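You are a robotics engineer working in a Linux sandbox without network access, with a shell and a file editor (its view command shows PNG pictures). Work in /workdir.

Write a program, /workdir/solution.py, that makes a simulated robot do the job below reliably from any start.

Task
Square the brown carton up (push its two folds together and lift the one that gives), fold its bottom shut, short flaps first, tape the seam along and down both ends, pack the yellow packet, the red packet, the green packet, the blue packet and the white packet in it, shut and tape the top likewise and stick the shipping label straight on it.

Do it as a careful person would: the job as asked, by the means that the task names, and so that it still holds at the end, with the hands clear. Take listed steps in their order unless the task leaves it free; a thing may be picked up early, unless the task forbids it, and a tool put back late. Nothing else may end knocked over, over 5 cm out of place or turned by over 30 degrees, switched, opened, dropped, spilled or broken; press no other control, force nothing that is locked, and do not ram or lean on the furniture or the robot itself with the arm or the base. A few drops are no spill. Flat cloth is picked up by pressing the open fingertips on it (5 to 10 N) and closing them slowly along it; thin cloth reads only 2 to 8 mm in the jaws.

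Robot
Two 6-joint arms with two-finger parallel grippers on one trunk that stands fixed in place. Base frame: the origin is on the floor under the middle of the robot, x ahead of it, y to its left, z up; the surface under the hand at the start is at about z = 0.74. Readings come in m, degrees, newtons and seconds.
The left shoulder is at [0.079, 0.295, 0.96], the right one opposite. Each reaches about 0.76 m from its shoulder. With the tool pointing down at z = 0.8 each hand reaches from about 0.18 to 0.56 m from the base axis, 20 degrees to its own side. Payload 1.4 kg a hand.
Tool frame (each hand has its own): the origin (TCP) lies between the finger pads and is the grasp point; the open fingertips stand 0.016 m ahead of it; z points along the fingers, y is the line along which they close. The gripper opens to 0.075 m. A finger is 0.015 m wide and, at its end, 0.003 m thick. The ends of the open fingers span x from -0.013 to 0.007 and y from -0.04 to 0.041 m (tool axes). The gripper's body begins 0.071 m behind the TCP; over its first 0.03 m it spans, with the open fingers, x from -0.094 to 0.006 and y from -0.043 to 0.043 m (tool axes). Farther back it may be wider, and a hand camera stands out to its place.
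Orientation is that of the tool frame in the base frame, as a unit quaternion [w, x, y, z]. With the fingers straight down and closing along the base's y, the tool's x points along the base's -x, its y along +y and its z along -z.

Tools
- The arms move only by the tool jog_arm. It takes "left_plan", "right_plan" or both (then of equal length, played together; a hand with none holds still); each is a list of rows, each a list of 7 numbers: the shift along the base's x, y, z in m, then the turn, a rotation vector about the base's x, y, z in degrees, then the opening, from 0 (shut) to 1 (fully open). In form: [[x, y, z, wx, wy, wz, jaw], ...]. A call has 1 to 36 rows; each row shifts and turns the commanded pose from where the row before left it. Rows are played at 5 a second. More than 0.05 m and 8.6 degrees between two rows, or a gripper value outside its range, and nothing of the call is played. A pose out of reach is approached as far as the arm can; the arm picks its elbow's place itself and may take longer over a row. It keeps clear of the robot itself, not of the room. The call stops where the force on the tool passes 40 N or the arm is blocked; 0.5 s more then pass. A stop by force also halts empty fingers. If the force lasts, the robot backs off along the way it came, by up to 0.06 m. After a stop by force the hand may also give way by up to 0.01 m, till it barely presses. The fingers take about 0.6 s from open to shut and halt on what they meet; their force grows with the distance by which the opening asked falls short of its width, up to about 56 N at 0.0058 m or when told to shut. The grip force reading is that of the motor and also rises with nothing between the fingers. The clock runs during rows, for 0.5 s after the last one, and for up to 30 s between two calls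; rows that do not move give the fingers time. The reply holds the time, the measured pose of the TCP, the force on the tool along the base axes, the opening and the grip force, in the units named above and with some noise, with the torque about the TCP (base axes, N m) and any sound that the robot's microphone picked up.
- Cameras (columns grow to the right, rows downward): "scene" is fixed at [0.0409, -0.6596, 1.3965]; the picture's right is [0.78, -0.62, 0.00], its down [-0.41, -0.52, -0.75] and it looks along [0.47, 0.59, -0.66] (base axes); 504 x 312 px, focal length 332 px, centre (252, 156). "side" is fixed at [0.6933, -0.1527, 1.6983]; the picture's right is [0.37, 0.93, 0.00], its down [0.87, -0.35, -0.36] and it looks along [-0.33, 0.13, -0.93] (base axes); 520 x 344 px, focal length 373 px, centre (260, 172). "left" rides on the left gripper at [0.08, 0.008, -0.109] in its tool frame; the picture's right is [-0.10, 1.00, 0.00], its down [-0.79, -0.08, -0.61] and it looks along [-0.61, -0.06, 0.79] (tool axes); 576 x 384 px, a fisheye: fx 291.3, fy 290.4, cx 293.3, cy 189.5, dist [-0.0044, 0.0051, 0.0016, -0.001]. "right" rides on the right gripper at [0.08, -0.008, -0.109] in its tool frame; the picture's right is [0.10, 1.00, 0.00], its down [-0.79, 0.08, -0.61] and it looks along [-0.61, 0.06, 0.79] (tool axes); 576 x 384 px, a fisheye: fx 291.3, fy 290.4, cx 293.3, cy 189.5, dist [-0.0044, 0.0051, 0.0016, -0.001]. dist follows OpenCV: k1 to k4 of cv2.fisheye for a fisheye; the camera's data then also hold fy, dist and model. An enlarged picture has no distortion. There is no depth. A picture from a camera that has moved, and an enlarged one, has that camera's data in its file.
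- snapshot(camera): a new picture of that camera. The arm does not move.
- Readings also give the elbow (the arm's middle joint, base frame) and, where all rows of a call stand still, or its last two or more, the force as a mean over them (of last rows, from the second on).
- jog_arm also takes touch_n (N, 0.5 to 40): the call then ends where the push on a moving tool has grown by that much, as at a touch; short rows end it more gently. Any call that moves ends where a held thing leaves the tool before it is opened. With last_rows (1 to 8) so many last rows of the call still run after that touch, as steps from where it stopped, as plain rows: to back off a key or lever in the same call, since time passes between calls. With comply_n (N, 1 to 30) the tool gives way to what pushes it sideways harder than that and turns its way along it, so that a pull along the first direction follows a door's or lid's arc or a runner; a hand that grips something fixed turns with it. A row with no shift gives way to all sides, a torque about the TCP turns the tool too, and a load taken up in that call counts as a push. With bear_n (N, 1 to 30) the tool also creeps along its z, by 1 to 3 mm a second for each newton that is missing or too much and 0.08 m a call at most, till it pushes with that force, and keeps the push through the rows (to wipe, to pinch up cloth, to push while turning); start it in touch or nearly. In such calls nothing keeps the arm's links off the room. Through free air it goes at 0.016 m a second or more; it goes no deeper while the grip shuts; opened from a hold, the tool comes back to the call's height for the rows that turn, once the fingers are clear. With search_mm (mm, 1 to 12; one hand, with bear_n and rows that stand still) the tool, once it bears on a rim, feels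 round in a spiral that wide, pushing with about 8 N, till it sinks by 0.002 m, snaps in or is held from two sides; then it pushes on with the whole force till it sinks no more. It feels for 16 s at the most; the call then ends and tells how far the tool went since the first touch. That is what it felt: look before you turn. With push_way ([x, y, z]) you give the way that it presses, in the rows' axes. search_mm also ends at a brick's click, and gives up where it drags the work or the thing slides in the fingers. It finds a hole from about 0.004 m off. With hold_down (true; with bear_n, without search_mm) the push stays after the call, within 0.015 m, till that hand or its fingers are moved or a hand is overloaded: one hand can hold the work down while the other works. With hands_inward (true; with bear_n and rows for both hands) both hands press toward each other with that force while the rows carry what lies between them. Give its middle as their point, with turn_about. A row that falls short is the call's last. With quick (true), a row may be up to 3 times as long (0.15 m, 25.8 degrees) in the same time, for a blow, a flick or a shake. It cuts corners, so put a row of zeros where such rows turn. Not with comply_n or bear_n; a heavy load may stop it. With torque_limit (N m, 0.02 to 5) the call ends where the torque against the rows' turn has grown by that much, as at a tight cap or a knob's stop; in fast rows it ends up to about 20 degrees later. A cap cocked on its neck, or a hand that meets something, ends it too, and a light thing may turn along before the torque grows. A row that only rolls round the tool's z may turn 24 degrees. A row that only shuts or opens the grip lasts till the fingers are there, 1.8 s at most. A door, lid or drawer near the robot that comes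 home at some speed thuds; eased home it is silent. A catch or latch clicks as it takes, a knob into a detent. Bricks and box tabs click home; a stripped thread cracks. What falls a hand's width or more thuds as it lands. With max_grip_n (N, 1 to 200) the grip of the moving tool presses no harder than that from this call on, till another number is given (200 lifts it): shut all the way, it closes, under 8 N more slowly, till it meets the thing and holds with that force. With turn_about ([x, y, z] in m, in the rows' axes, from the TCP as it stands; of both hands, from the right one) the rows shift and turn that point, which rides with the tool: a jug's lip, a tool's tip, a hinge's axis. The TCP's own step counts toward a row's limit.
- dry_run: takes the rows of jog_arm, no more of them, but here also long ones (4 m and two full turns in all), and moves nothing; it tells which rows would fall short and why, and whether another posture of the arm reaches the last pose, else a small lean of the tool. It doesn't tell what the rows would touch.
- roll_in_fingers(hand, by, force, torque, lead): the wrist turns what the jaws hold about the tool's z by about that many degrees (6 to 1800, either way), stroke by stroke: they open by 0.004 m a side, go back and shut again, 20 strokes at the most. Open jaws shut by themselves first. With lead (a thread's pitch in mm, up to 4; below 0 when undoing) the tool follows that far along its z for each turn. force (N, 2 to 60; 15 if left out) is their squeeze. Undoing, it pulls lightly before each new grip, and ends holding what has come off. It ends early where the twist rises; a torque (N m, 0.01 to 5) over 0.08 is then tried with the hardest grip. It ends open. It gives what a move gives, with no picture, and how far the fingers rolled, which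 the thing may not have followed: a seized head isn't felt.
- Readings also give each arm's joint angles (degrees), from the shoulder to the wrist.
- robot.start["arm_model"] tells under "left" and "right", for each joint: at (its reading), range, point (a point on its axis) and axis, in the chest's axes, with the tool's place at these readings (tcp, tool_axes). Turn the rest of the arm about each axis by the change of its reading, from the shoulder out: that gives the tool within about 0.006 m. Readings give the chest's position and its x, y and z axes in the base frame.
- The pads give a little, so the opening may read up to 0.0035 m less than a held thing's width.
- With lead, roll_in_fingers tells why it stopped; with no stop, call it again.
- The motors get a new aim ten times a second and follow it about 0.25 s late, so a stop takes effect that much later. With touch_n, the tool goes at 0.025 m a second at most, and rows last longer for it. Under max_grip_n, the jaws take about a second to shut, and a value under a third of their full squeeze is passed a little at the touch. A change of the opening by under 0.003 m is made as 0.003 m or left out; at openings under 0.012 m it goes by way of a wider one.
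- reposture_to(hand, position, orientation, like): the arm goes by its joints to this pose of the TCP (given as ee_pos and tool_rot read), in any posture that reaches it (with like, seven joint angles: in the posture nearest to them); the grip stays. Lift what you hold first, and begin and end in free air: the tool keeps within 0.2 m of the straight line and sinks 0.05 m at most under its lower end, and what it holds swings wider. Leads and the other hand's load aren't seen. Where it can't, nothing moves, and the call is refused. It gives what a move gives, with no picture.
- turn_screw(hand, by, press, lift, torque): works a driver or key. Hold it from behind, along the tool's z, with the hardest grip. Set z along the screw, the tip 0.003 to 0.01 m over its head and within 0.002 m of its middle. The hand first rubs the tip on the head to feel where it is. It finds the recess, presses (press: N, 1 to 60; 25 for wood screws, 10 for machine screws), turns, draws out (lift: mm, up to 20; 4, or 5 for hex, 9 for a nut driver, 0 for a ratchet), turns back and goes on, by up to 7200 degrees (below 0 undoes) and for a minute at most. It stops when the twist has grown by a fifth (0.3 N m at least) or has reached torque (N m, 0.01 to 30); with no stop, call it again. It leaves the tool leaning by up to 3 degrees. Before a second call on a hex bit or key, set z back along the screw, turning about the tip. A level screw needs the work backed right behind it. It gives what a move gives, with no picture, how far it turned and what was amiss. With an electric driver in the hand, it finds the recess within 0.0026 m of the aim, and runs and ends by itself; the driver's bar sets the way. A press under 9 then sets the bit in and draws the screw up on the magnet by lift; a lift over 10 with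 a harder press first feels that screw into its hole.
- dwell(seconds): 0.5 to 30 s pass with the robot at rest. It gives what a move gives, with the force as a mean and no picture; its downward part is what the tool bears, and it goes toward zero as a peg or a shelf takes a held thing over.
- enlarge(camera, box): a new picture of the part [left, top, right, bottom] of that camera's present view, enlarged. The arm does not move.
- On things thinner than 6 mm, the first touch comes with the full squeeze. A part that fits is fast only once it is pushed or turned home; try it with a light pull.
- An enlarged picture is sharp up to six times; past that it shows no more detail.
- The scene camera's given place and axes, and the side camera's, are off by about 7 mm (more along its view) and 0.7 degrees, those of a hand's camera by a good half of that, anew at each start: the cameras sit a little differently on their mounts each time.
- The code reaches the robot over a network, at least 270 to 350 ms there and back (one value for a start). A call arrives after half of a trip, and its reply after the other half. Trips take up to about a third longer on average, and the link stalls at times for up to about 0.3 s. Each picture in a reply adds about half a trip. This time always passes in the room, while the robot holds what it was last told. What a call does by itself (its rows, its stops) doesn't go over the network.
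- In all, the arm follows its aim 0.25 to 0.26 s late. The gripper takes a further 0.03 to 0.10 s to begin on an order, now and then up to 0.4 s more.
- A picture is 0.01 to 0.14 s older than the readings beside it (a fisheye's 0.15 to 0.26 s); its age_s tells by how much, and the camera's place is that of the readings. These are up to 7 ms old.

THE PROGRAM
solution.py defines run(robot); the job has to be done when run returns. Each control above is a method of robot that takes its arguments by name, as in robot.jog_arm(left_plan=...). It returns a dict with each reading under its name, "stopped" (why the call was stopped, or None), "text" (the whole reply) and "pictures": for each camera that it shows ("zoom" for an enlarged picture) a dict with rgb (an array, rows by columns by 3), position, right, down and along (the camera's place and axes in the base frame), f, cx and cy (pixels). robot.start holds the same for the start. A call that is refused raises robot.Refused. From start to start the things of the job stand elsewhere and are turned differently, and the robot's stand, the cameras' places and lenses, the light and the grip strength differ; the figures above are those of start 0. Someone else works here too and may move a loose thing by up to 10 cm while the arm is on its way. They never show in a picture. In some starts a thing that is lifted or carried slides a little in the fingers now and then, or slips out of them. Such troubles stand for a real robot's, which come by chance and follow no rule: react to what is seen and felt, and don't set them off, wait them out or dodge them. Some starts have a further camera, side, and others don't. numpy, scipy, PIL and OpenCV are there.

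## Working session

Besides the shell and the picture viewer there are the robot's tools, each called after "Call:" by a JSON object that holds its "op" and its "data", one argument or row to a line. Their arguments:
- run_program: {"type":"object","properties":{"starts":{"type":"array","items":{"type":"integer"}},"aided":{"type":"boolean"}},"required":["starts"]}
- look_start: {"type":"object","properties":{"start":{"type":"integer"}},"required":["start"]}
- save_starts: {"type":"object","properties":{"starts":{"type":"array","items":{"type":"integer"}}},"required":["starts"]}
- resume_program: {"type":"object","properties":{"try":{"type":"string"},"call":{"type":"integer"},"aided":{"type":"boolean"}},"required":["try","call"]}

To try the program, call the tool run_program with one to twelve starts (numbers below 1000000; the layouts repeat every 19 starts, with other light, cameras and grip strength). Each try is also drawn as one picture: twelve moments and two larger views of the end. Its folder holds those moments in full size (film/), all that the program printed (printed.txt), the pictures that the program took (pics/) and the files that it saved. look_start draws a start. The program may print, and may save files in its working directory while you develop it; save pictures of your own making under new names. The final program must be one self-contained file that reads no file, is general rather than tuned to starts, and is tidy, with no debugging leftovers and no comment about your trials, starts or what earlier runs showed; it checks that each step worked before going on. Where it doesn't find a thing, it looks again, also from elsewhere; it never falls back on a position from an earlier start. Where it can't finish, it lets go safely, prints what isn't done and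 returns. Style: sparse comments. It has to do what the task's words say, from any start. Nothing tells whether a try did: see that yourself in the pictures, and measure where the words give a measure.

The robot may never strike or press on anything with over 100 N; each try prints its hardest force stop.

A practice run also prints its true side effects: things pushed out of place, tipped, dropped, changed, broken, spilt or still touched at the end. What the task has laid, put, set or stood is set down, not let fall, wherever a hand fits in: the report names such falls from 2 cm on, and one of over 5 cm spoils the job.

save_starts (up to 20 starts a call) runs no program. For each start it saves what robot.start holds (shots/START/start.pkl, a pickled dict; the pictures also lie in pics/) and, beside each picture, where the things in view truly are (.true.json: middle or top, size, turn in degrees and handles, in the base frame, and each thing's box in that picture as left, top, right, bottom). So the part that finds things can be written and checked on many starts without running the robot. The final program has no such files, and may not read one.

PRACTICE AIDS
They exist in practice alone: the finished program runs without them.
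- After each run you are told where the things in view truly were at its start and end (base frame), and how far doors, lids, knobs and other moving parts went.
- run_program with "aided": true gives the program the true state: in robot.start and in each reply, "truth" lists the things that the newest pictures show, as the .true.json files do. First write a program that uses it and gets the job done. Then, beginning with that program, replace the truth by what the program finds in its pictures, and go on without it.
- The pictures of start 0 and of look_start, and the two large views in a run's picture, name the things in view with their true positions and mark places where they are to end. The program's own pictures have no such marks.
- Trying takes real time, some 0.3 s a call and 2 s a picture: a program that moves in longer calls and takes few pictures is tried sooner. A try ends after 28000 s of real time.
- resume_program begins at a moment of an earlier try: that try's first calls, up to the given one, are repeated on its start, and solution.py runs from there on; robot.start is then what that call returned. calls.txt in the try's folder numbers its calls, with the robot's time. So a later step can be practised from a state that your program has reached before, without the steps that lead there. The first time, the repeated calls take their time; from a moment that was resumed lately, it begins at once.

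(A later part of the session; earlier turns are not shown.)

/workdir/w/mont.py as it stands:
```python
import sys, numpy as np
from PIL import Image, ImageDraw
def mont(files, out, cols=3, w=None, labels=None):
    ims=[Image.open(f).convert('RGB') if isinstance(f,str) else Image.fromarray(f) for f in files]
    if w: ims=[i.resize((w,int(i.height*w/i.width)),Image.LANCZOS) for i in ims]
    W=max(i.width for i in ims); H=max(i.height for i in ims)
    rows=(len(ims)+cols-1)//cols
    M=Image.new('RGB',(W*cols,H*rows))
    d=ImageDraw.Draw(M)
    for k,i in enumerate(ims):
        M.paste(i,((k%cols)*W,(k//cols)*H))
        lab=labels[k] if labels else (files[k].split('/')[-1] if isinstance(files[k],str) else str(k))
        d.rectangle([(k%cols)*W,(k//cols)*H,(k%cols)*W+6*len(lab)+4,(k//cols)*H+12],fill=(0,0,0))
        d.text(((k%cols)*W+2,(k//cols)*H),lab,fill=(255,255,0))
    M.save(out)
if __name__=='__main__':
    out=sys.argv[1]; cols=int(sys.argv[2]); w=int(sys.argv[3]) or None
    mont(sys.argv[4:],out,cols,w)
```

Call:
{"op": "run_program", "data": {
  "starts": [0],
  "aided": true
}}

```text
start 0: the program ran to its end; ended at 15 s after 8 calls; force stops 0; side effects: none; picture: runs/003_start0/film.png
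truly, at the start (base frame, m): brown carton middle [0.377, -0.099, 0.742], turned -89.0 degrees; yellow packet middle [0.328, 0.108, 0.757], turned 93.0 degrees; brown carton inside top [0.332, -0.1, 0.828], turned -89.0 degrees; red packet middle [0.227, 0.166, 0.757], turned 83.0 degrees; green packet middle [0.424, 0.13, 0.757], turned -78.0 degrees; blue packet middle [0.408, 0.246, 0.757], turned 23.0 degrees; white packet middle [0.558, 0.033, 0.757], turned -92.0 degrees; shipping label middle [0.582, 0.194, 0.815], turned -97.0 degrees; brown carton left bottom flap middle [0.286, -0.066, 0.749], turned to 0.0 degrees (shut 90.0, open 0.0); brown carton front bottom flap middle [0.283, -0.101, 0.742], turned to 0.0 degrees (shut 90.0, open 0.0); brown carton left wall middle [0.376, -0.064, 0.749], turned to 2.0 degrees (shut 90.0, open 0.0); brown carton back bottom flap middle [0.286, -0.271, 0.752], turned to 0.0 degrees (shut 90.0, open 0.0); brown carton left top flap middle [0.466, -0.062, 0.749], turned to 0.0 degrees (shut 90.0, open 0.0); label feeder middle [0.608, 0.191, 0.777], turned -97.0 degrees; brown carton front top flap middle [0.471, -0.097, 0.742], turned to 0.0 degrees (shut 90.0, open 0.0); brown carton back wall middle [0.38, -0.269, 0.752], turned to 178.0 degrees (shut 90.0, open 0.0)
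truly, at the end (base frame, m): brown carton middle [0.377, -0.099, 0.742], turned -89.0 degrees; yellow packet middle [0.328, 0.108, 0.757], turned 93.0 degrees; brown carton inside top [0.332, -0.1, 0.828], turned -89.0 degrees; red packet middle [0.227, 0.166, 0.757], turned 83.0 degrees; green packet middle [0.424, 0.13, 0.757], turned -78.0 degrees; blue packet middle [0.408, 0.246, 0.757], turned 23.0 degrees; white packet middle [0.558, 0.033, 0.757], turned -92.0 degrees; shipping label middle [0.582, 0.194, 0.815], turned -97.0 degrees; brown carton left bottom flap middle [0.286, -0.066, 0.749], turned to 0.0 degrees (shut 90.0, open 0.0); brown carton front bottom flap middle [0.283, -0.101, 0.742], turned to 0.0 degrees (shut 90.0, open 0.0); brown carton left wall middle [0.376, -0.064, 0.749], turned to 2.0 degrees (shut 90.0, open 0.0); brown carton back bottom flap middle [0.286, -0.271, 0.752], turned to 0.0 degrees (shut 90.0, open 0.0); black pommel middle [0.443, 0.498, 0.754], turned 180.0 degrees; brown carton back wall middle [0.38, -0.269, 0.752], turned to 178.0 degrees (shut 90.0, open 0.0); brown carton left top flap middle [0.466, -0.062, 0.749], turned to 0.0 degrees (shut 90.0, open 0.0); brown carton front top flap middle [0.471, -0.097, 0.742], turned to 0.0 degrees (shut 90.0, open 0.0)
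truly, parts that move: brown carton left bottom flap turns from 90 (shut) to 0 (open) degrees: 0 at the start, 0 to 0 on the way, 0 at the end; brown carton front bottom flap turns from 90 (shut) to 0 (open) degrees: 0 at the start, 0 to 0 on the way, 0 at the end; brown carton left wall turns from 90 (shut) to 0 (open) degrees: 2 at the start, 2 to 2 on the way, 2 at the end; brown carton back bottom flap turns from 90 (shut) to 0 (open) degrees: 0 at the start, 0 to 0 on the way, 0 at the end; brown carton left top flap turns from 90 (shut) to 0 (open) degrees: 0 at the start, 0 to 0 on the way, 0 at the end; brown carton front top flap turns from 90 (shut) to 0 (open) degrees: 0 at the start, 0 to 0 on the way, 0 at the end; brown carton back wall turns from 90 (shut) to 0 (open) degrees: 178 at the start, 178 to 178 on the way, 178 at the end; brown carton back top flap turns from 90 (shut) to 0 (open) degrees: 0 at the start, 0 to 0 on the way, 0 at the end
_z': [0.74, 0.774]}, {'name': 'blue packet', 'centre': [0.408, 0.246, 0.757], 'size': [0.095, 0.05, 0.034], 'yaw': 23.0, 'tilt': 0, 'foot_top_z': [0.74, 0.774]}, {'name': 'white packet', 'centre': [0.558, 0.033, 0.757], 'size': [0.095, 0.05, 0.034], 'yaw': -92.0, 'tilt': 0, 'foot_top_z': [0.74, 0.774]}, {'name': 'shipping label', 'centre': [0.582, 0.194, 0.815], 'size': [0.076, 0.114, 0.0], 'yaw': -97.0, 'tilt': 0, 'foot_top_z': [0.814, 0.816]}, {'name': 'brown carton left bottom flap', 'centre': [0.286, -0.066, 0.749], 'handles': [[0.252, -0.094, 0.75]], 'moves': 'turns', 'axis': [0.02, -1.0, 0.03], 'pivot': [0.329, -0.065, 0.749], 'now': 0.0, 'shut_open': [90.0, 0.0]}, {'name': 'brown carton front bottom flap', 'centre': [0.283, -0.101, 0.742], 'handles': [[0.248, -0.063, 0.742]], 'moves': 'turns', 'axis': [-0.02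, 1.0, 0.0], 'pivot': [0.326, -0.1, 0.742], 'now': 0.0, 'shut_open': [90.0, 0.0]}, {'name': 'brown carton left wall', 'centre': [0.376, -0.064, 0.749], 'moves': 'turns', 'axis': [-1.0, -0.02, 0.0], 'pivot': [0.378, -0.149, 0.75], 'now': 2.0, 'shut_open': [90.0, 0.0]}, {'name': 'brown carton back bottom flap', 'centre': [0.286, -0.271, 0.752], 'handles': [[0.253, -0.311, 0.752]], 'moves': 'turns', 'axis': [0.02, -1.0, 0.0], 'pivot': [0.33, -0.27, 0.752], 'now': 0.0, 'shut_open': [90.0, 0.0]}, {'name': 'black pommel', 'centre': [0.443, 0.498, 0.754], 'size': [0.03, 0.03, 0.029], 'yaw': 180.0, 'tilt': 0, 'foot_top_z': [0.74, 0.769]}, {'name': 'brown carton back wall', 'centre': [0.38, -0.269, 0.752], 'moves': 'turns', 'axis': [-1.0, -0.02, 0.0], 'pivot': [0.383, -0.389, 0.75], 'now': 178.0, 'shut_open': [90.0, 0.0]}, {'name': 'brown carton left top flap', 'centre': [0.466, -0.062, 0.749], 'handles': [[0.501, -0.062, 0.749]], 'moves': 'turns', 'axis': [-0.02, 1.0, -0.03], 'pivot': [0.423, -0.063, 0.749], 'now': 0.0, 'shut_open': [90.0, 0.0]}, {'name': 'brown carton front top flap', 'centre': [0.471, -0.097, 0.742], 'handles': [[0.506, -0.097, 0.742]], 'moves': 'turns', 'axis': [0.02, -1.0, 0.0], 'pivot': [0.428, -0.098, 0.742], 'now': 0.0, 'shut_open': [90.0, 0.0]}]
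0.4471158981323242 dict_keys(['stopped', 'text', 'right hand would fall short', 'truth', 'pictures'])
right hand would fall short: row 1 (row 1: joint 4 at its end (1 is at the shoulder); short by 0.407 m and 0.0 degrees; no clear posture reaches the last pose from here)
0.37506747245788574 dict_keys(['stopped', 'text', 'every row is in reach', 'truth', 'pictures'])
every row is in reach
```

```bash
cd /workdir; ls runs/*/pics | tail -20; cat runs/003*/calls.txt
```

```text
008_zoom.json
008_zoom.png
009_zoom.json
009_zoom.png
010_zoom.json
010_zoom.png

runs/003_start0/pics:
000_left.json
000_left.png
000_right.json
000_right.png
000_scene.json
000_scene.png
000_side.json
000_side.png
006_right.json
006_right.png
007_scene.json
007_scene.png
1 1.7 s jog_arm
2 9.7 s jog_arm
3 10.8 s jog_arm
4 12.6 s dwell
5 13.0 s snapshot
6 13.5 s snapshot
7 14.0 s dry_run
8 14.4 s dry_run
```

```bash
cd /workdir; cut -c1-400 runs/003_start0/printed.txt
```

```text
/workdir/runs/003_start0 ['.link', 'solution.py', 'printed.txt', 'pics'] 3.13.15 (main, Aug  5 2026, 12:25:43) [GCC 15.3.0] 2
True
dict_keys(['stopped', 'text', 'time_s', 'left_ee_pos', 'left_tool_rot', 'left_ft_force', 'left_wrist_torque', 'left_opening', 'left_finger_force', 'left_joint angles', 'left_elbow', 'right_ee_pos', 'right_tool_rot', 'right_ft_force', 'right_wrist_torque', 'right_opening', 'right_finger_force', 'right_joint angles', 'right_elbow', 'chest position', 'chest axes', 'truth', 'pictures', 'arm_model'])
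1.3119525909423828 dict_keys(['stopped', 'text', 'time_s', 'left_ee_pos', 'left_tool_rot', 'left_ft_force', 'left_wrist_torque', 'left_opening', 'left_finger_force', 'left_joint angles', 'left_elbow', 'right_ee_pos', 'right_tool_rot', 'right_ft_force', 'right_wrist_torque', 'right_opening', 'right_finger_force', 'right_joint angles', 'right_elbow', "left joints allow a turn about the tool's z of",
time_s: 1.7
left_ee_pos: [0.3333, 0.3195, 1.0021]
left_tool_rot: [0.007, -0.004, 1.0, 0.008]
left_ft_force: [0.0, -0.3, -3.5]
left_wrist_torque: [0.05, -0.08, 0.05]
left_opening: 0.075
left_finger_force: 0.0
left_joint angles: [-3.2, 9.4, 0.0, 89.3, 80.5, 90.8, -2.7]
left_elbow: [0.123, 0.303, 1.2199]
right_ee_pos: [0.2603, -0.1786, 1.0052]
right_tool_rot: [-0.001, 0.005, 1.0, -0.003]
right_ft_force: [4.3, 2.8, 2.4]
right_wrist_torque: [0.01, 0.02, -0.06]
right_opening: 0.075
right_finger_force: 0.1
right_joint angles: [26.5, 0.4, 0.0, 98.4, 81.3, 90.2, 27.0]
right_elbow: [0.0801, -0.29, 1.224]
left joints allow a turn about the tool's z of: [120.0, -130.0]
right joints allow a turn about the tool's z of: [90.0, -150.0]
chest position: [0.0001, 0.0001, 0.96]
chest axes: [[1.0, 0.0, 0.0], [0.0, 1.0, 0.0], [0.0, 0.0, 1.0]]
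5.322108745574951 dict_keys([]) 9.7
0.8524940013885498 dict_keys([]) 10.8
1.1447031497955322 dict_keys([]) 12.6
time_s: 12.6
left_ee_pos: [0.3324, 0.3202, 1.0031]
left_tool_rot: [0.006, 0.002, 1.0, 0.007]
left_ft_force: [0.5, 0.4, -0.6]
left_mean force: [1.2, 0.02, -1.27]
left_wrist_torque: [0.06, -0.07, 0.06]
left_opening: 0.075
left_finger_force: 0.0
left_joint angles: [-3.2, 9.3, 0.0, 89.1, 80.8, 90.8, -3.4]
left_elbow: [0.1228, 0.303, 1.2209]
right_ee_pos: [0.2617, -0.1072, 1.0067]
right_tool_rot: [0.006, -0.008, 1.0, 0.003]
right_ft_force: [-0.6, -2.8, -0.7]
right_mean force: [-1.72, -2.48, -0.63]
right_wrist_torque: [0.0, -0.03, 0.01]
right_opening: 0.075
right_finger_force: 0.2
right_joint angles: [38.3, 8.5, 0.0, 89.3, 81.5, 90.1, 37.4]
right_elbow: [0.1059, -0.2632, 1.2212]
chest position: [0.0001, 0.0001, 0.96]
chest axes: [[1.0, 0.0, 0.0], [0.0, 1.0, 0.0], [0.0, 0.0, 1.0]]
0.8909409046173096 dict_keys(['stopped', 'text', 'taken', 'truth', 'pictures']) dict_keys(['right'])
taken
0.5787637233734131 dict_keys(['stopped', 'text', 'taken', 'truth', 'pictures']) dict_keys(['scene'])
[{'name': 'brown carton', 'centre': [0.377, -0.099, 0.742], 'size': [0.24, 0.101, 0.004], 'yaw': -89.0, 'tilt': 0, 'foot_top_z': [0.74, 0.743]}, {'name': 'yellow packet', 'centre': [0.328, 0.108, 0.757], 'size': [0.095, 0.05, 0.034], 'yaw': 93.0, 'tilt': 0, 'foot_top_z': [0.74, 0.774]}, {'name': 'brown carton inside', 'top': [0.332, -0.1, 0.828], 'size': [0.228, 0.158], 'yaw': -89.0}, {'name': 're
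0.4471158981323242 dict_keys(['stopped', 'text', 'right hand would fall short', 'truth', 'pictures'])
right hand would fall short: row 1 (row 1: joint 4 at its end (1 is at the shoulder); short by 0.407 m and 0.0 degrees; no clear posture reaches the last pose from here)
0.37506747245788574 dict_keys(['stopped', 'text', 'every row is in reach', 'truth', 'pictures'])
every row is in reach
```

```bash
mkdir -p /workdir/src; cd /workdir
cat > src/geo.py <<'E'
import math

import cv2
import numpy as np
from scipy.optimize import least_squares
from scipy.spatial.transform import Rotation

X, Y, Z = np.eye(3)


def vec(*a):
    return np.array(a, float)


def unit(v):
    v = np.asarray(v, float)
    return v / (np.linalg.norm(v) + 1e-12)


def rotv(v):
    return cv2.Rodrigues(np.asarray(v, float))[0]


def rot(axis, deg):
    return rotv(unit(axis) * math.radians(deg))


def logr(R):
    return Rotation.from_matrix(R).as_rotvec()


def angle(R):
    return math.degrees(math.acos(min(1.0, max(-1.0, (np.trace(R) - 1) / 2))))


def pose(p=(0, 0, 0), R=np.eye(3)):
    T = np.eye(4)
    T[:3, :3] = R
    T[:3, 3] = p
    return T


def inv(T):
    R = T[:3, :3].T
    return pose(-R @ T[:3, 3], R)


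def apply(T, P):
    return np.asarray(P, float) @ T[:3, :3].T + T[:3, 3]


def about(point, axis, deg):
    R = rot(axis, deg)
    return pose(point - R @ point, R)


def shifted(T, d):
    return pose(T[:3, 3] + d, T[:3, :3])


def tool(z, x):
    """Orientation with the fingers along z and the camera side as near to x as can be."""
    z = unit(z)
    x = unit(x - np.dot(x, z) * z)
    return np.column_stack([x, np.cross(z, x), z])


def blend(A, B, s):
    w = logr(B[:3, :3] @ A[:3, :3].T)
    return pose(A[:3, 3] + s * (B[:3, 3] - A[:3, 3]), rotv(s * w) @ A[:3, :3])


def wrap(a, period=360.0):
    return (a + period / 2) % period - period / 2


def heading(v):
    return math.degrees(math.atan2(v[1], v[0]))


def level(deg):
    return vec(math.cos(math.radians(deg)), math.sin(math.radians(deg)), 0)


class Chain:
    """Kinematics of one arm, in the base frame, over its six moving joints."""
    USED = [0, 1, 3, 4, 5, 6]

    def __init__(self, model, chest):
        u = self.USED
        self.at = np.array(model['at'])[u]
        self.lo, self.hi = np.array(model['range'])[u].T
        self.point = np.array(model['point'])[u] + chest
        self.axis = np.array([unit(a) for a in np.array(model['axis'])[u]])
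        U, _, V = np.linalg.svd(np.array(model['tool_axes']).T)
        self.home = pose(np.array(model['tcp']) + chest, U @ V)

    def frames(self, q):
        R, t = np.eye(3), np.zeros(3)
        pts, axes = np.empty((6, 3)), np.empty((6, 3))
        for i, d in enumerate(np.radians(q - self.at)):
            pts[i], axes[i] = R @ self.point[i] + t, R @ self.axis[i]
            R = R @ rotv(self.axis[i] * d)
            t = pts[i] - R @ self.point[i]
        return pose(t, R) @ self.home, pts, axes

    def fk(self, q):
        return self.frames(q)[0]

    def ik(self, T, q0, iters=40):
        """Joint angles for T near q0, and the miss (m, with 0.2 m counted for a radian)."""
        q = np.array(q0, float)
        for _ in range(iters):
            F, pts, axes = self.frames(q)
            e = np.r_[T[:3, 3] - F[:3, 3], 0.2 * cv2.Rodrigues(T[:3, :3] @ F[:3, :3].T)[0].ravel()]
            miss = np.linalg.norm(e)
            if miss < 2e-4:
                break
            J = np.vstack([np.cross(axes, F[:3, 3] - pts).T, 0.2 * axes.T])
            d = np.degrees(np.linalg.solve(J.T @ J + 1e-4 * np.eye(6), J.T @ e))
            new = np.clip(q + d * min(1, 25 / (np.abs(d).max() + 1e-9)), self.lo, self.hi)
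            if np.abs(new - q).max() < 0.01:
                break
            q = new
        return q, miss

    def margin(self, q):
        return float(np.minimum(q - self.lo, self.hi - q).min())


class Picture:
    """An image with its camera; T is the camera's pose (x right, y down, z along)."""

    def __init__(self, p):
        self.rgb = np.ascontiguousarray(p['rgb'])
        self.h, self.w = self.rgb.shape[:2]
        U, _, V = np.linalg.svd(np.column_stack([p['right'], p['down'], p['along']]))
        self.T = pose(p['position'], U @ V)
        self.f = vec(p['f'], p.get('fy', p['f']))
        self.c = vec(p['cx'], p['cy']) - 0.5
        self.k = np.array(p['dist']) if p.get('model') == 'fisheye' else None

    def _bend(self, th):
        t2 = th * th
        return th * (1 + t2 * (self.k[0] + t2 * (self.k[1] + t2 * (self.k[2] + t2 * self.k[3]))))

    def pixels(self, C):
        if self.k is None:
            return C[..., :2] / np.maximum(C[..., 2:], 1e-3) * self.f + self.c
        r = np.hypot(C[..., 0], C[..., 1]) + 1e-12
        th = np.minimum(np.arctan2(r, C[..., 2]), 1.6)
        return C[..., :2] * (self._bend(th) / r)[..., None] * self.f + self.c

    def project(self, P, T=None):
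        T = self.T if T is None else T
        return self.pixels((np.asarray(P, float) - T[:3, 3]) @ T[:3, :3])

    def rays(self, uv):
        m = (np.asarray(uv, float) - self.c) / self.f
        if self.k is None:
            d = np.concatenate([m, np.ones_like(m[..., :1])], -1)
            d /= np.linalg.norm(d, axis=-1, keepdims=True)
        else:
            r = np.hypot(m[..., 0], m[..., 1]) + 1e-12
            th = r.copy()
            for _ in range(5):
                th += r - self._bend(th)
            d = np.concatenate([m * (np.sin(th) / r)[..., None], np.cos(th)[..., None]], -1)
        return d @ self.T[:3, :3].T

    def on_plane(self, uv, point, normal=Z):
        d, o = self.rays(uv), self.T[:3, 3]
        return o + d * (np.dot(point - o, normal) / (d @ normal))[..., None]
E
cat > w/dev0.py <<'E'
import sys, pickle, time, json
sys.path.insert(0,'/workdir/src')
from geo import *
np.set_printoptions(precision=4,suppress=True,linewidth=160)
START=pickle.load(open('/workdir/shots/0/start.pkl','rb'))
DOWN=tool(-Z,-X)
def rd(r,h):
    w,x,y,z=r[h+'_tool_rot']
    return pose(r[h+'_ee_pos'],Rotation.from_quat([x,y,z,w]).as_matrix())
class Bot:
    def __init__(s,robot):
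        s.robot=robot; s.r=robot.start
        if 'left_ee_pos' not in s.r: s.r=robot.dwell(seconds=0.5)
        am=robot.start.get('arm_model',START['arm_model'])
        s.chain={h:Chain(am[h],vec(0,0,.96)) for h in ('left','right')}
        s.cmd={h:rd(s.r,h) for h in ('left','right')}
        s.jaw={h:min(1,s.r[h+'_opening']/0.075) for h in ('left','right')}
        s.log=[]; s.n=0
    def T(s,h): return rd(s.r,h)
    def q(s,h): return np.array(s.r[h+'_joint angles'])[Chain.USED]
    def F(s,h): return np.array(s.r[h+'_ft_force'])
    def play(s,paths,jaw={},step=0.03,turn=7,hold=0,show=True,**kw):
        # paths: hand -> list of poses
        hs=list(paths); n=len(paths[hs[0]]); rows={h:[] for h in hs}; cur={h:s.cmd[h] for h in hs}; seq={h:[] for h in hs}
        for h in hs: s.jaw[h]=jaw.get(h,s.jaw[h])
        for i in range(n):
            m=max(1,*[math.ceil(max(np.linalg.norm(paths[h][i][:3,3]-cur[h][:3,3])/step,angle(paths[h][i][:3,:3]@cur[h][:3,:3].T)/turn)-1e-6) for h in hs])
            for h in hs:
                A=cur[h]
                for k in range(1,m+1):
                    B=blend(A,paths[h][i],k/m)
                    rows[h].append([*map(float,B[:3,3]-cur[h][:3,3]),*map(float,np.degrees(logr(B[:3,:3]@cur[h][:3,:3].T))),float(s.jaw[h])]); cur[h]=B; seq[h].append(B)
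        for h in hs:
            rows[h]+=[[0]*6+[float(s.jaw[h])]]*hold; seq[h]+=[cur[h]]*hold
        N=len(rows[hs[0]])
        for a in range(0,N,36):
            s.r=s.robot.jog_arm(**{h+'_plan':rows[h][a:a+36] for h in hs},**kw)
            if s.r['stopped']:
                print('STOP',s.r['stopped'])
                for h in hs: s.cmd[h]=s.T(h)
                break
            for h in hs: s.cmd[h]=seq[h][min(a+35,N-1)]
        extra=[l for l in s.r['text'].split('\n') if not l.startswith(('left_','right_','time_s','chest','left joints allow','right joints allow'))]
        if extra: print('   >>',extra)
        if show:
            for h in hs: s.show(h)
        return s.r
    def show(s,h):
        T=s.T(h)
        print('t%.0f %s p%s e%s er%.1f F%s o%.4f g%.0f q%s'%(s.r['time_s'],h[0],np.round(T[:3,3],3),np.round((T[:3,3]-s.cmd[h][:3,3])*1000,0),angle(T[:3,:3]@s.cmd[h][:3,:3].T),s.F(h),s.r[h+'_opening'],s.r[h+'_finger_force'],np.round(s.q(h)).astype(int)))
    def go(s,h,T,jaw=None,**kw):
        return s.play({h:T if isinstance(T,list) else [T]},{} if jaw is None else {h:jaw},**kw)
    def go2(s,L,R,**kw):
        return s.play({'left':L if isinstance(L,list) else [L],'right':R if isinstance(R,list) else [R]},**kw)
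    def rel(s,h,d,**kw): return s.go(h,shifted(s.cmd[h],np.array(d,float)),**kw)
    def snap(s,cam,name=None):
        r=s.robot.snapshot(camera=cam); p=r['pictures'][cam]; s.truth=r.get('truth')
        if name: cv2.imwrite(name+'.png',p['rgb'][...,::-1])
        return p
    def zoom(s,cam,box,name=None):
        r=s.robot.enlarge(camera=cam,box=[int(b) for b in box]); p=r['pictures']['zoom']; s.truth=r.get('truth')
        if name: cv2.imwrite(name+'.png',p['rgb'][...,::-1])
        return p
    def zoomat(s,cam,P,rad,name=None):
        if not hasattr(s,'cams'): s.cams={}
        if cam not in s.cams or cam in('left','right'): s.cams[cam]=Picture(s.snap(cam))
        c=s.cams[cam]; uv=c.project(P); r=rad/np.linalg.norm(P-c.T[:3,3])*c.f[0]
        return s.zoom(cam,[max(0,uv[0]-r*1.5),max(0,uv[1]-r),min(c.w,uv[0]+r*1.5),min(c.h,uv[1]+r)],name)
    def things(s,cams=('side','scene')):
        T={}
        for c in cams:
            s.snap(c)
            for t in s.truth: T[t['name'].replace('brown ','')]=t
        return T
    def carton(s,cams=('side','scene')):
        T=s.things(cams); c=T.get('carton',{})
        print('   carton',c.get('centre'),'yaw',c.get('yaw'),'tilt',c.get('tilt'),{k[7:].replace(' flap','').replace('bottom','B').replace('top','T'):t['now'] for k,t in sorted(T.items()) if k.startswith('carton ') and 'now' in t})
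        return T
E
cat > solution.py <<'E'
import sys; sys.path.insert(0,'/workdir/w')
from dev0 import *
def run(robot):
    b=Bot(robot)
    for h in ('left','right'):
        print(h, b.chain[h].fk(b.q(h))-b.T(h))
    b.zoom('side',[240,0,445,135],'sheet'); b.zoom('side',[250,55,370,135],'sheet2'); b.zoom('side',[320,85,390,135],'sheet3')
    b.go2(pose([.25,.42,1.0],DOWN),pose([.25,-.42,1.1],DOWN))
    rng=np.random.default_rng(1); data=[]
    b.zoomat('side',vec(.42,-.467,.77),.17,'gun')
    for h,sg in (('right',-1),('left',1)):
        k=0
        while k<24:
            cam=vec(rng.uniform(.15,.45),sg*rng.uniform(-.05,.45),rng.uniform(1.0,1.25))
            look=vec(.42,-.08,.74)+rng.normal(0,.04,3)*[1,1,0]
            al=unit(look-cam)
            Rc=tool(al,rot(al,rng.uniform(-60,60))@np.cross(al,Z)); 
            Tc=pose(cam,Rc)@pose([0,0,0],rot(X,-20))
            C=inv(rd(robot.start,h))@Picture(robot.start['pictures'][h]).T
            T=Tc@inv(C)
            if T[2,3]<.9 or T[2,2]>-.2: continue
            q=b.q(h); ok=True
            for s in np.linspace(0,1,12)[1:]:
                q,m=b.chain[h].ik(blend(b.cmd[h],T,s),q)
                if m>.001 or b.chain[h].margin(q)<5: ok=False;break
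            if not ok: continue
            b.go(h,T,hold=2,step=.045,turn=8.4); k+=1
            p=b.snap(h); data.append(dict(h=h,p=p,r={a:v for a,v in b.r.items() if a!='truth'},cmd=b.cmd[h]))
        r=robot.reposture_to(hand=h,position=[.25,sg*.42,1.1],orientation=[0,0,1,0]); b.r=r; b.cmd[h]=pose([.25,sg*.42,1.1],DOWN); b.show(h)
    T=b.things()
    pickle.dump((data,T,b.snap('side'),b.snap('scene')),open('cal.pkl','wb'))
E
```

```text
(no output)
```

Call:
{"op": "run_program", "data": {
  "starts": [2],
  "aided": true
}}

```text
start 2: the simulator could not run this start; take another
```

```bash
cd /workdir; ls runs; ls -la runs/004*; cat runs/004*/printed.txt | tail -20
```

```text
002_start0
003_start0
004_start2
total 1116
drwxr-xr-x 4 agent agent   4096 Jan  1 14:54 .
drwxr-xr-x 5 agent agent   4096 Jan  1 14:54 ..
drwxr-xr-x 2 agent agent   4096 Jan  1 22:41 .link
-rw-r--r-- 1 agent agent 253340 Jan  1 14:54 gun.png
drwxr-xr-x 2 agent agent   4096 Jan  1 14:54 pics
-rw-r--r-- 1 agent agent    665 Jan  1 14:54 printed.txt
-rw-r--r-- 1 agent agent 299395 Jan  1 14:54 sheet.png
-rw-r--r-- 1 agent agent 296591 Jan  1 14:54 sheet2.png
-rw-r--r-- 1 agent agent 260157 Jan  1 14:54 sheet3.png
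-rw-r--r-- 1 agent agent   1615 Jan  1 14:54 solution.py
left [[-0.     -0.0015 -0.0009 -0.0002]
 [-0.0015  0.      0.001   0.    ]
 [ 0.001   0.0009 -0.     -0.0002]
 [ 0.      0.      0.      0.    ]]
right [[-0.      0.0001  0.0004  0.0002]
 [ 0.0001 -0.     -0.0001 -0.0001]
 [-0.0004 -0.0001 -0.     -0.    ]
 [ 0.      0.      0.      0.    ]]
   >> ['right hand out of reach, approached as far as the arm can: row 4 (row 4: joint 4 at its end (1 is at the shoulder); short by 0.005 m and 0.0 degrees)']
t3 l p[0.282 0.342 0.989] e[ 32. -78. -11.] er1.2 F[4.8 1.5 1.5] o0.0750 g0 q[ -9  -1 104  77  90  -8]
t3 r p[ 0.27  -0.425  1.032] e[ 20.  -5. -68.] er1.2 F[ 1.4  0.5 -3.2] o0.0750 g0 q[-26   3  90  86  90 -25]
```

```bash
cd /workdir; pgrep -af python | head
cat > w/dog.py <<'E'
import threading, time, os, sys, faulthandler
last=[time.time()]
def pet(): last[0]=time.time()
def start(total=900, idle=120):
    t0=time.time(); pet()
    faulthandler.dump_traceback_later(total+30, exit=True)
    def watch():
        while True:
            time.sleep(2)
            if time.time()-t0>total or time.time()-last[0]>idle:
                print('WATCHDOG',time.time()-t0,time.time()-last[0],flush=True); faulthandler.dump_traceback(file=sys.__stderr__); os._exit(3)
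    threading.Thread(target=watch,daemon=True).start()
class Petted:
    def __init__(s,robot): s.__dict__['_r']=robot
    def __getattr__(s,n):
        a=getattr(s._r,n)
        if n in('start','Refused'): return a
        def f(**kw):
            pet(); r=a(**kw); pet(); return r
        return f
E
python3 - <<'E'
s=open('w/dev0.py').read()
s=s.replace("from geo import *","from geo import *\nimport dog, re")
s=s.replace("def __init__(s,robot):\n        s.robot=robot;","def __init__(s,robot,limit=900):\n        dog.start(limit); robot=dog.Petted(robot)\n        s.robot=robot;")
s=s.replace("""            for h in hs: s.cmd[h]=seq[h][min(a+35,N-1)]
""","""            m=re.search(r'out of reach.*?row (\\d+)',s.r['text'])
            if m:
                for h in hs: s.cmd[h]=s.T(h)
                break
            for h in hs: s.cmd[h]=seq[h][min(a+35,N-1)]
""")
open('w/dev0.py','w').write(s)
E
python3 w/mont.py w/a.png 2 780 runs/004_start2/{sheet,sheet2,sheet3,gun}.png
```

```text
(no output)
```

View /workdir/w/a.png

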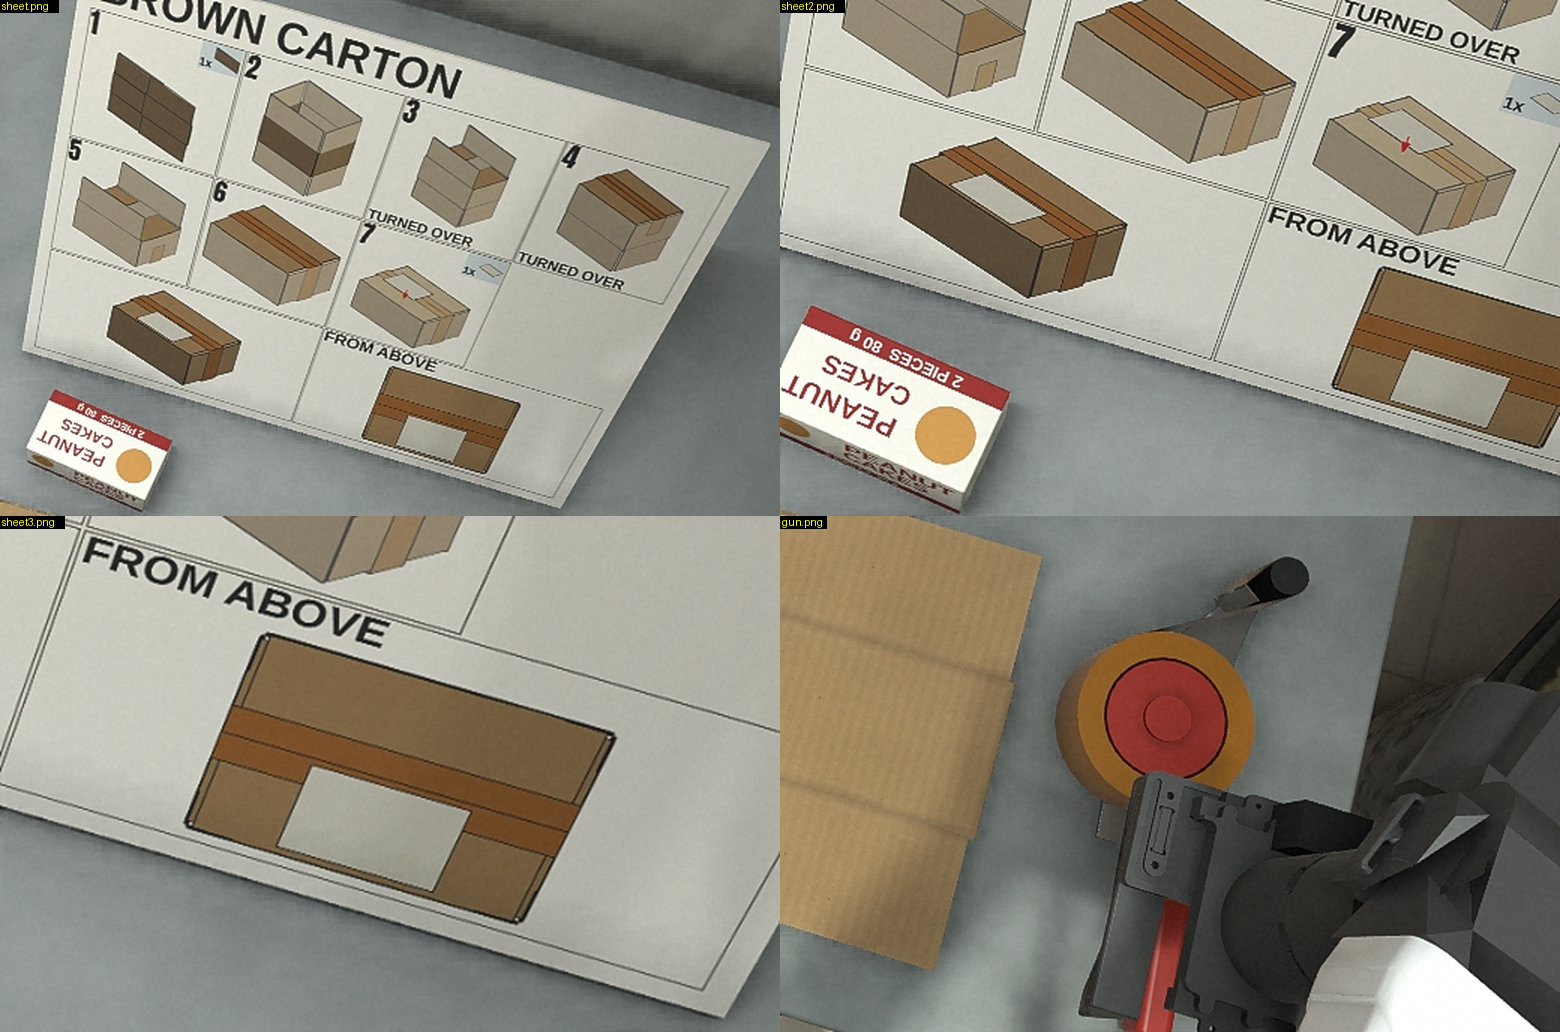

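```bash
cd /workdir
cat > w/fake0.py <<'E'
from dev0 import *
class Refused(Exception): pass
class Fake:
    Refused=Refused
    def __init__(s,n=0):
        s.start=pickle.load(open(f'/workdir/shots/{n}/start.pkl','rb')); s.n=n
        s.ch={h:Chain(s.start['arm_model'][h],vec(0,0,.96)) for h in('left','right')}
        s.q={h:s.ch[h].at.copy() for h in s.ch}; s.c={h:s.ch[h].fk(s.q[h]) for h in s.ch}; s.t=0; s.j={h:1 for h in s.ch}
    def rep(s,txt=''):
        r=dict(stopped=None,text=txt,time_s=s.t,pictures={})
        for h in s.ch:
            T=s.ch[h].fk(s.q[h]); x,y,z,w=Rotation.from_matrix(T[:3,:3]).as_quat()
            r[h+'_ee_pos']=list(T[:3,3]); r[h+'_tool_rot']=[w,x,y,z]; r[h+'_ft_force']=[0,0,0]; r[h+'_opening']=s.j[h]*.075; r[h+'_finger_force']=0; r[h+'_mean force']=[0,0,0]; r[h+'_wrist_torque']=[0,0,0]
            r[h+'_joint angles']=list(np.insert(s.q[h],2,0))
        return r
    def jog_arm(s,left_plan=None,right_plan=None,**kw):
        P={h:p for h,p in(('left',left_plan),('right',right_plan)) if p}
        for i in range(len(list(P.values())[0])):
            s.t+=.2
            for h,p in P.items():
                r=np.array(p[i]); assert np.linalg.norm(r[:3])<=.05 and np.linalg.norm(r[3:6])<=8.6 or kw.get('quick') or np.linalg.norm(r[3:6])<=24
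                s.c[h]=pose(s.c[h][:3,3]+r[:3],rotv(np.radians(r[3:6]))@s.c[h][:3,:3]); s.j[h]=r[6]
                s.q[h],m=s.ch[h].ik(s.c[h],s.q[h])
                if m>.003:
                    s.c[h]=s.ch[h].fk(s.q[h]); return s.rep(f'{h} hand out of reach: row {i+1} miss {m:.3f} q {s.q[h].round()}')
        s.t+=.8
        return s.rep()
    def dwell(s,seconds): s.t+=seconds; return s.rep()
    def snapshot(s,camera): return dict(pictures={camera:s.start['pictures'][camera]},truth=json.load(open(f'/workdir/shots/{s.n}/pics/000_{camera}.true.json'))['things'])
    def enlarge(s,camera,box): return dict(pictures={'zoom':s.start['pictures'][camera]})
    def reposture_to(s,hand,position,orientation,like=None):
        w,x,y,z=orientation; s.c[hand]=pose(position,Rotation.from_quat([x,y,z,w]).as_matrix())
        s.q[hand],m=s.ch[hand].ik(s.c[hand],s.ch[hand].at if like is None else np.array(like)[Chain.USED],100); print('repost miss',m); return s.rep()
if __name__=='__main__':
    import os; sys.path.insert(0,'/workdir'); os.makedirs('/tmp/fk',exist_ok=True); os.chdir('/tmp/fk')
    import solution; solution.run(Fake(int(sys.argv[1]) if len(sys.argv)>1 else 0))
E
cat > solution.py <<'E'
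import sys; sys.path.insert(0,'/workdir/w')
from dev0 import *
def run(robot):
    b=Bot(robot,400)
    park={'left':pose([.28,.45,1.0],DOWN),'right':pose([.28,-.45,1.0],DOWN)}
    b.go2(park['left'],park['right'])
    rng=np.random.default_rng(1); data=[]
    T0=b.things(); ctr=np.array(T0['carton']['centre']); side=b.snap('side'); scene=b.snap('scene')
    for h,sg in (('right',-1),('left',1)):
        k=0; C=inv(rd(robot.start,h))@Picture(robot.start['pictures'][h]).T
        for tr in range(1500):
            if k>=20: break
            cam=vec(rng.uniform(.15,.5),sg*rng.uniform(-.05,.45),rng.uniform(1.0,1.25))
            look=ctr+rng.normal(0,.04,3)*[1,1,0]
            al=unit(look-cam)
            Rc=tool(al,rot(al,rng.uniform(-70,70))@np.cross(al,Z))
            Tc=pose(cam,Rc)@pose([0,0,0],rot(X,-20))
            T=Tc@inv(C)
            if T[2,3]<.9 or T[2,2]>-.2 or T[0,3]>.52 or T[0,3]<.24: continue
            q=b.q(h); ok=True
            for s in np.linspace(0,1,8)[1:]:
                q,m=b.chain[h].ik(blend(b.cmd[h],T,s),q,12)
                if m>.001 or b.chain[h].margin(q)<3: ok=False;break
            if not ok: continue
            b.go(h,T,hold=2,step=.045,turn=8.4,show=False); k+=1
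            p=b.snap(h); data.append(dict(h=h,p=p,r={a:v for a,v in b.r.items() if a!='truth'},cmd=b.cmd[h]))
        b.go(h,park[h],step=.045,turn=8.4); print(k,tr)
    pickle.dump((data,T0,side,scene),open('cal.pkl','wb'))
E
cd w; time timeout 100 python3 fake0.py 0
```

```text
   >> ['']
t3 l p[0.28 0.45 1.  ] e[-0.  0. -0.] er0.1 F[0 0 0] o0.0750 g0 q[-30   7  93  80  90 -30]
t3 r p[ 0.28 -0.45  1.  ] e[ 0.  0. -0.] er0.1 F[0 0 0] o0.0750 g0 q[-30   7  93  80  90 -30]
   >> ['']
   >> ['']
   >> ['']
   >> ['']
   >> ['']
   >> ['']
   >> ['']
   >> ['']
   >> ['']
   >> ['']
   >> ['']
   >> ['']
   >> ['']
   >> ['']
   >> ['']
   >> ['']
   >> ['']
   >> ['']
   >> ['']
   >> ['']
   >> ['']
t54 r p[ 0.28 -0.45  1.  ] e[ 0.  0. -0.] er0.1 F[0 0 0] o0.0750 g0 q[-30   7  93  80  90 -30]
20 433
   >> ['']
   >> ['']
   >> ['']
   >> ['']
   >> ['']
   >> ['']
   >> ['']
   >> ['']
   >> ['']
   >> ['']
   >> ['']
   >> ['']
   >> ['']
   >> ['']
   >> ['']
   >> ['']
   >> ['']
   >> ['']
   >> ['']
   >> ['']
   >> ['left hand out of reach: row 5 miss 0.006 q [-21.   8. 102.  88.  59.  16.]']
t100 l p[0.282 0.282 1.006] e[0. 0. 0.] er0.0 F[0 0 0] o0.0750 g0 q[-21   8 102  88  59  16]
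20 172
real	0m1.810s
user	0m1.683s
sys	0m0.177s
```

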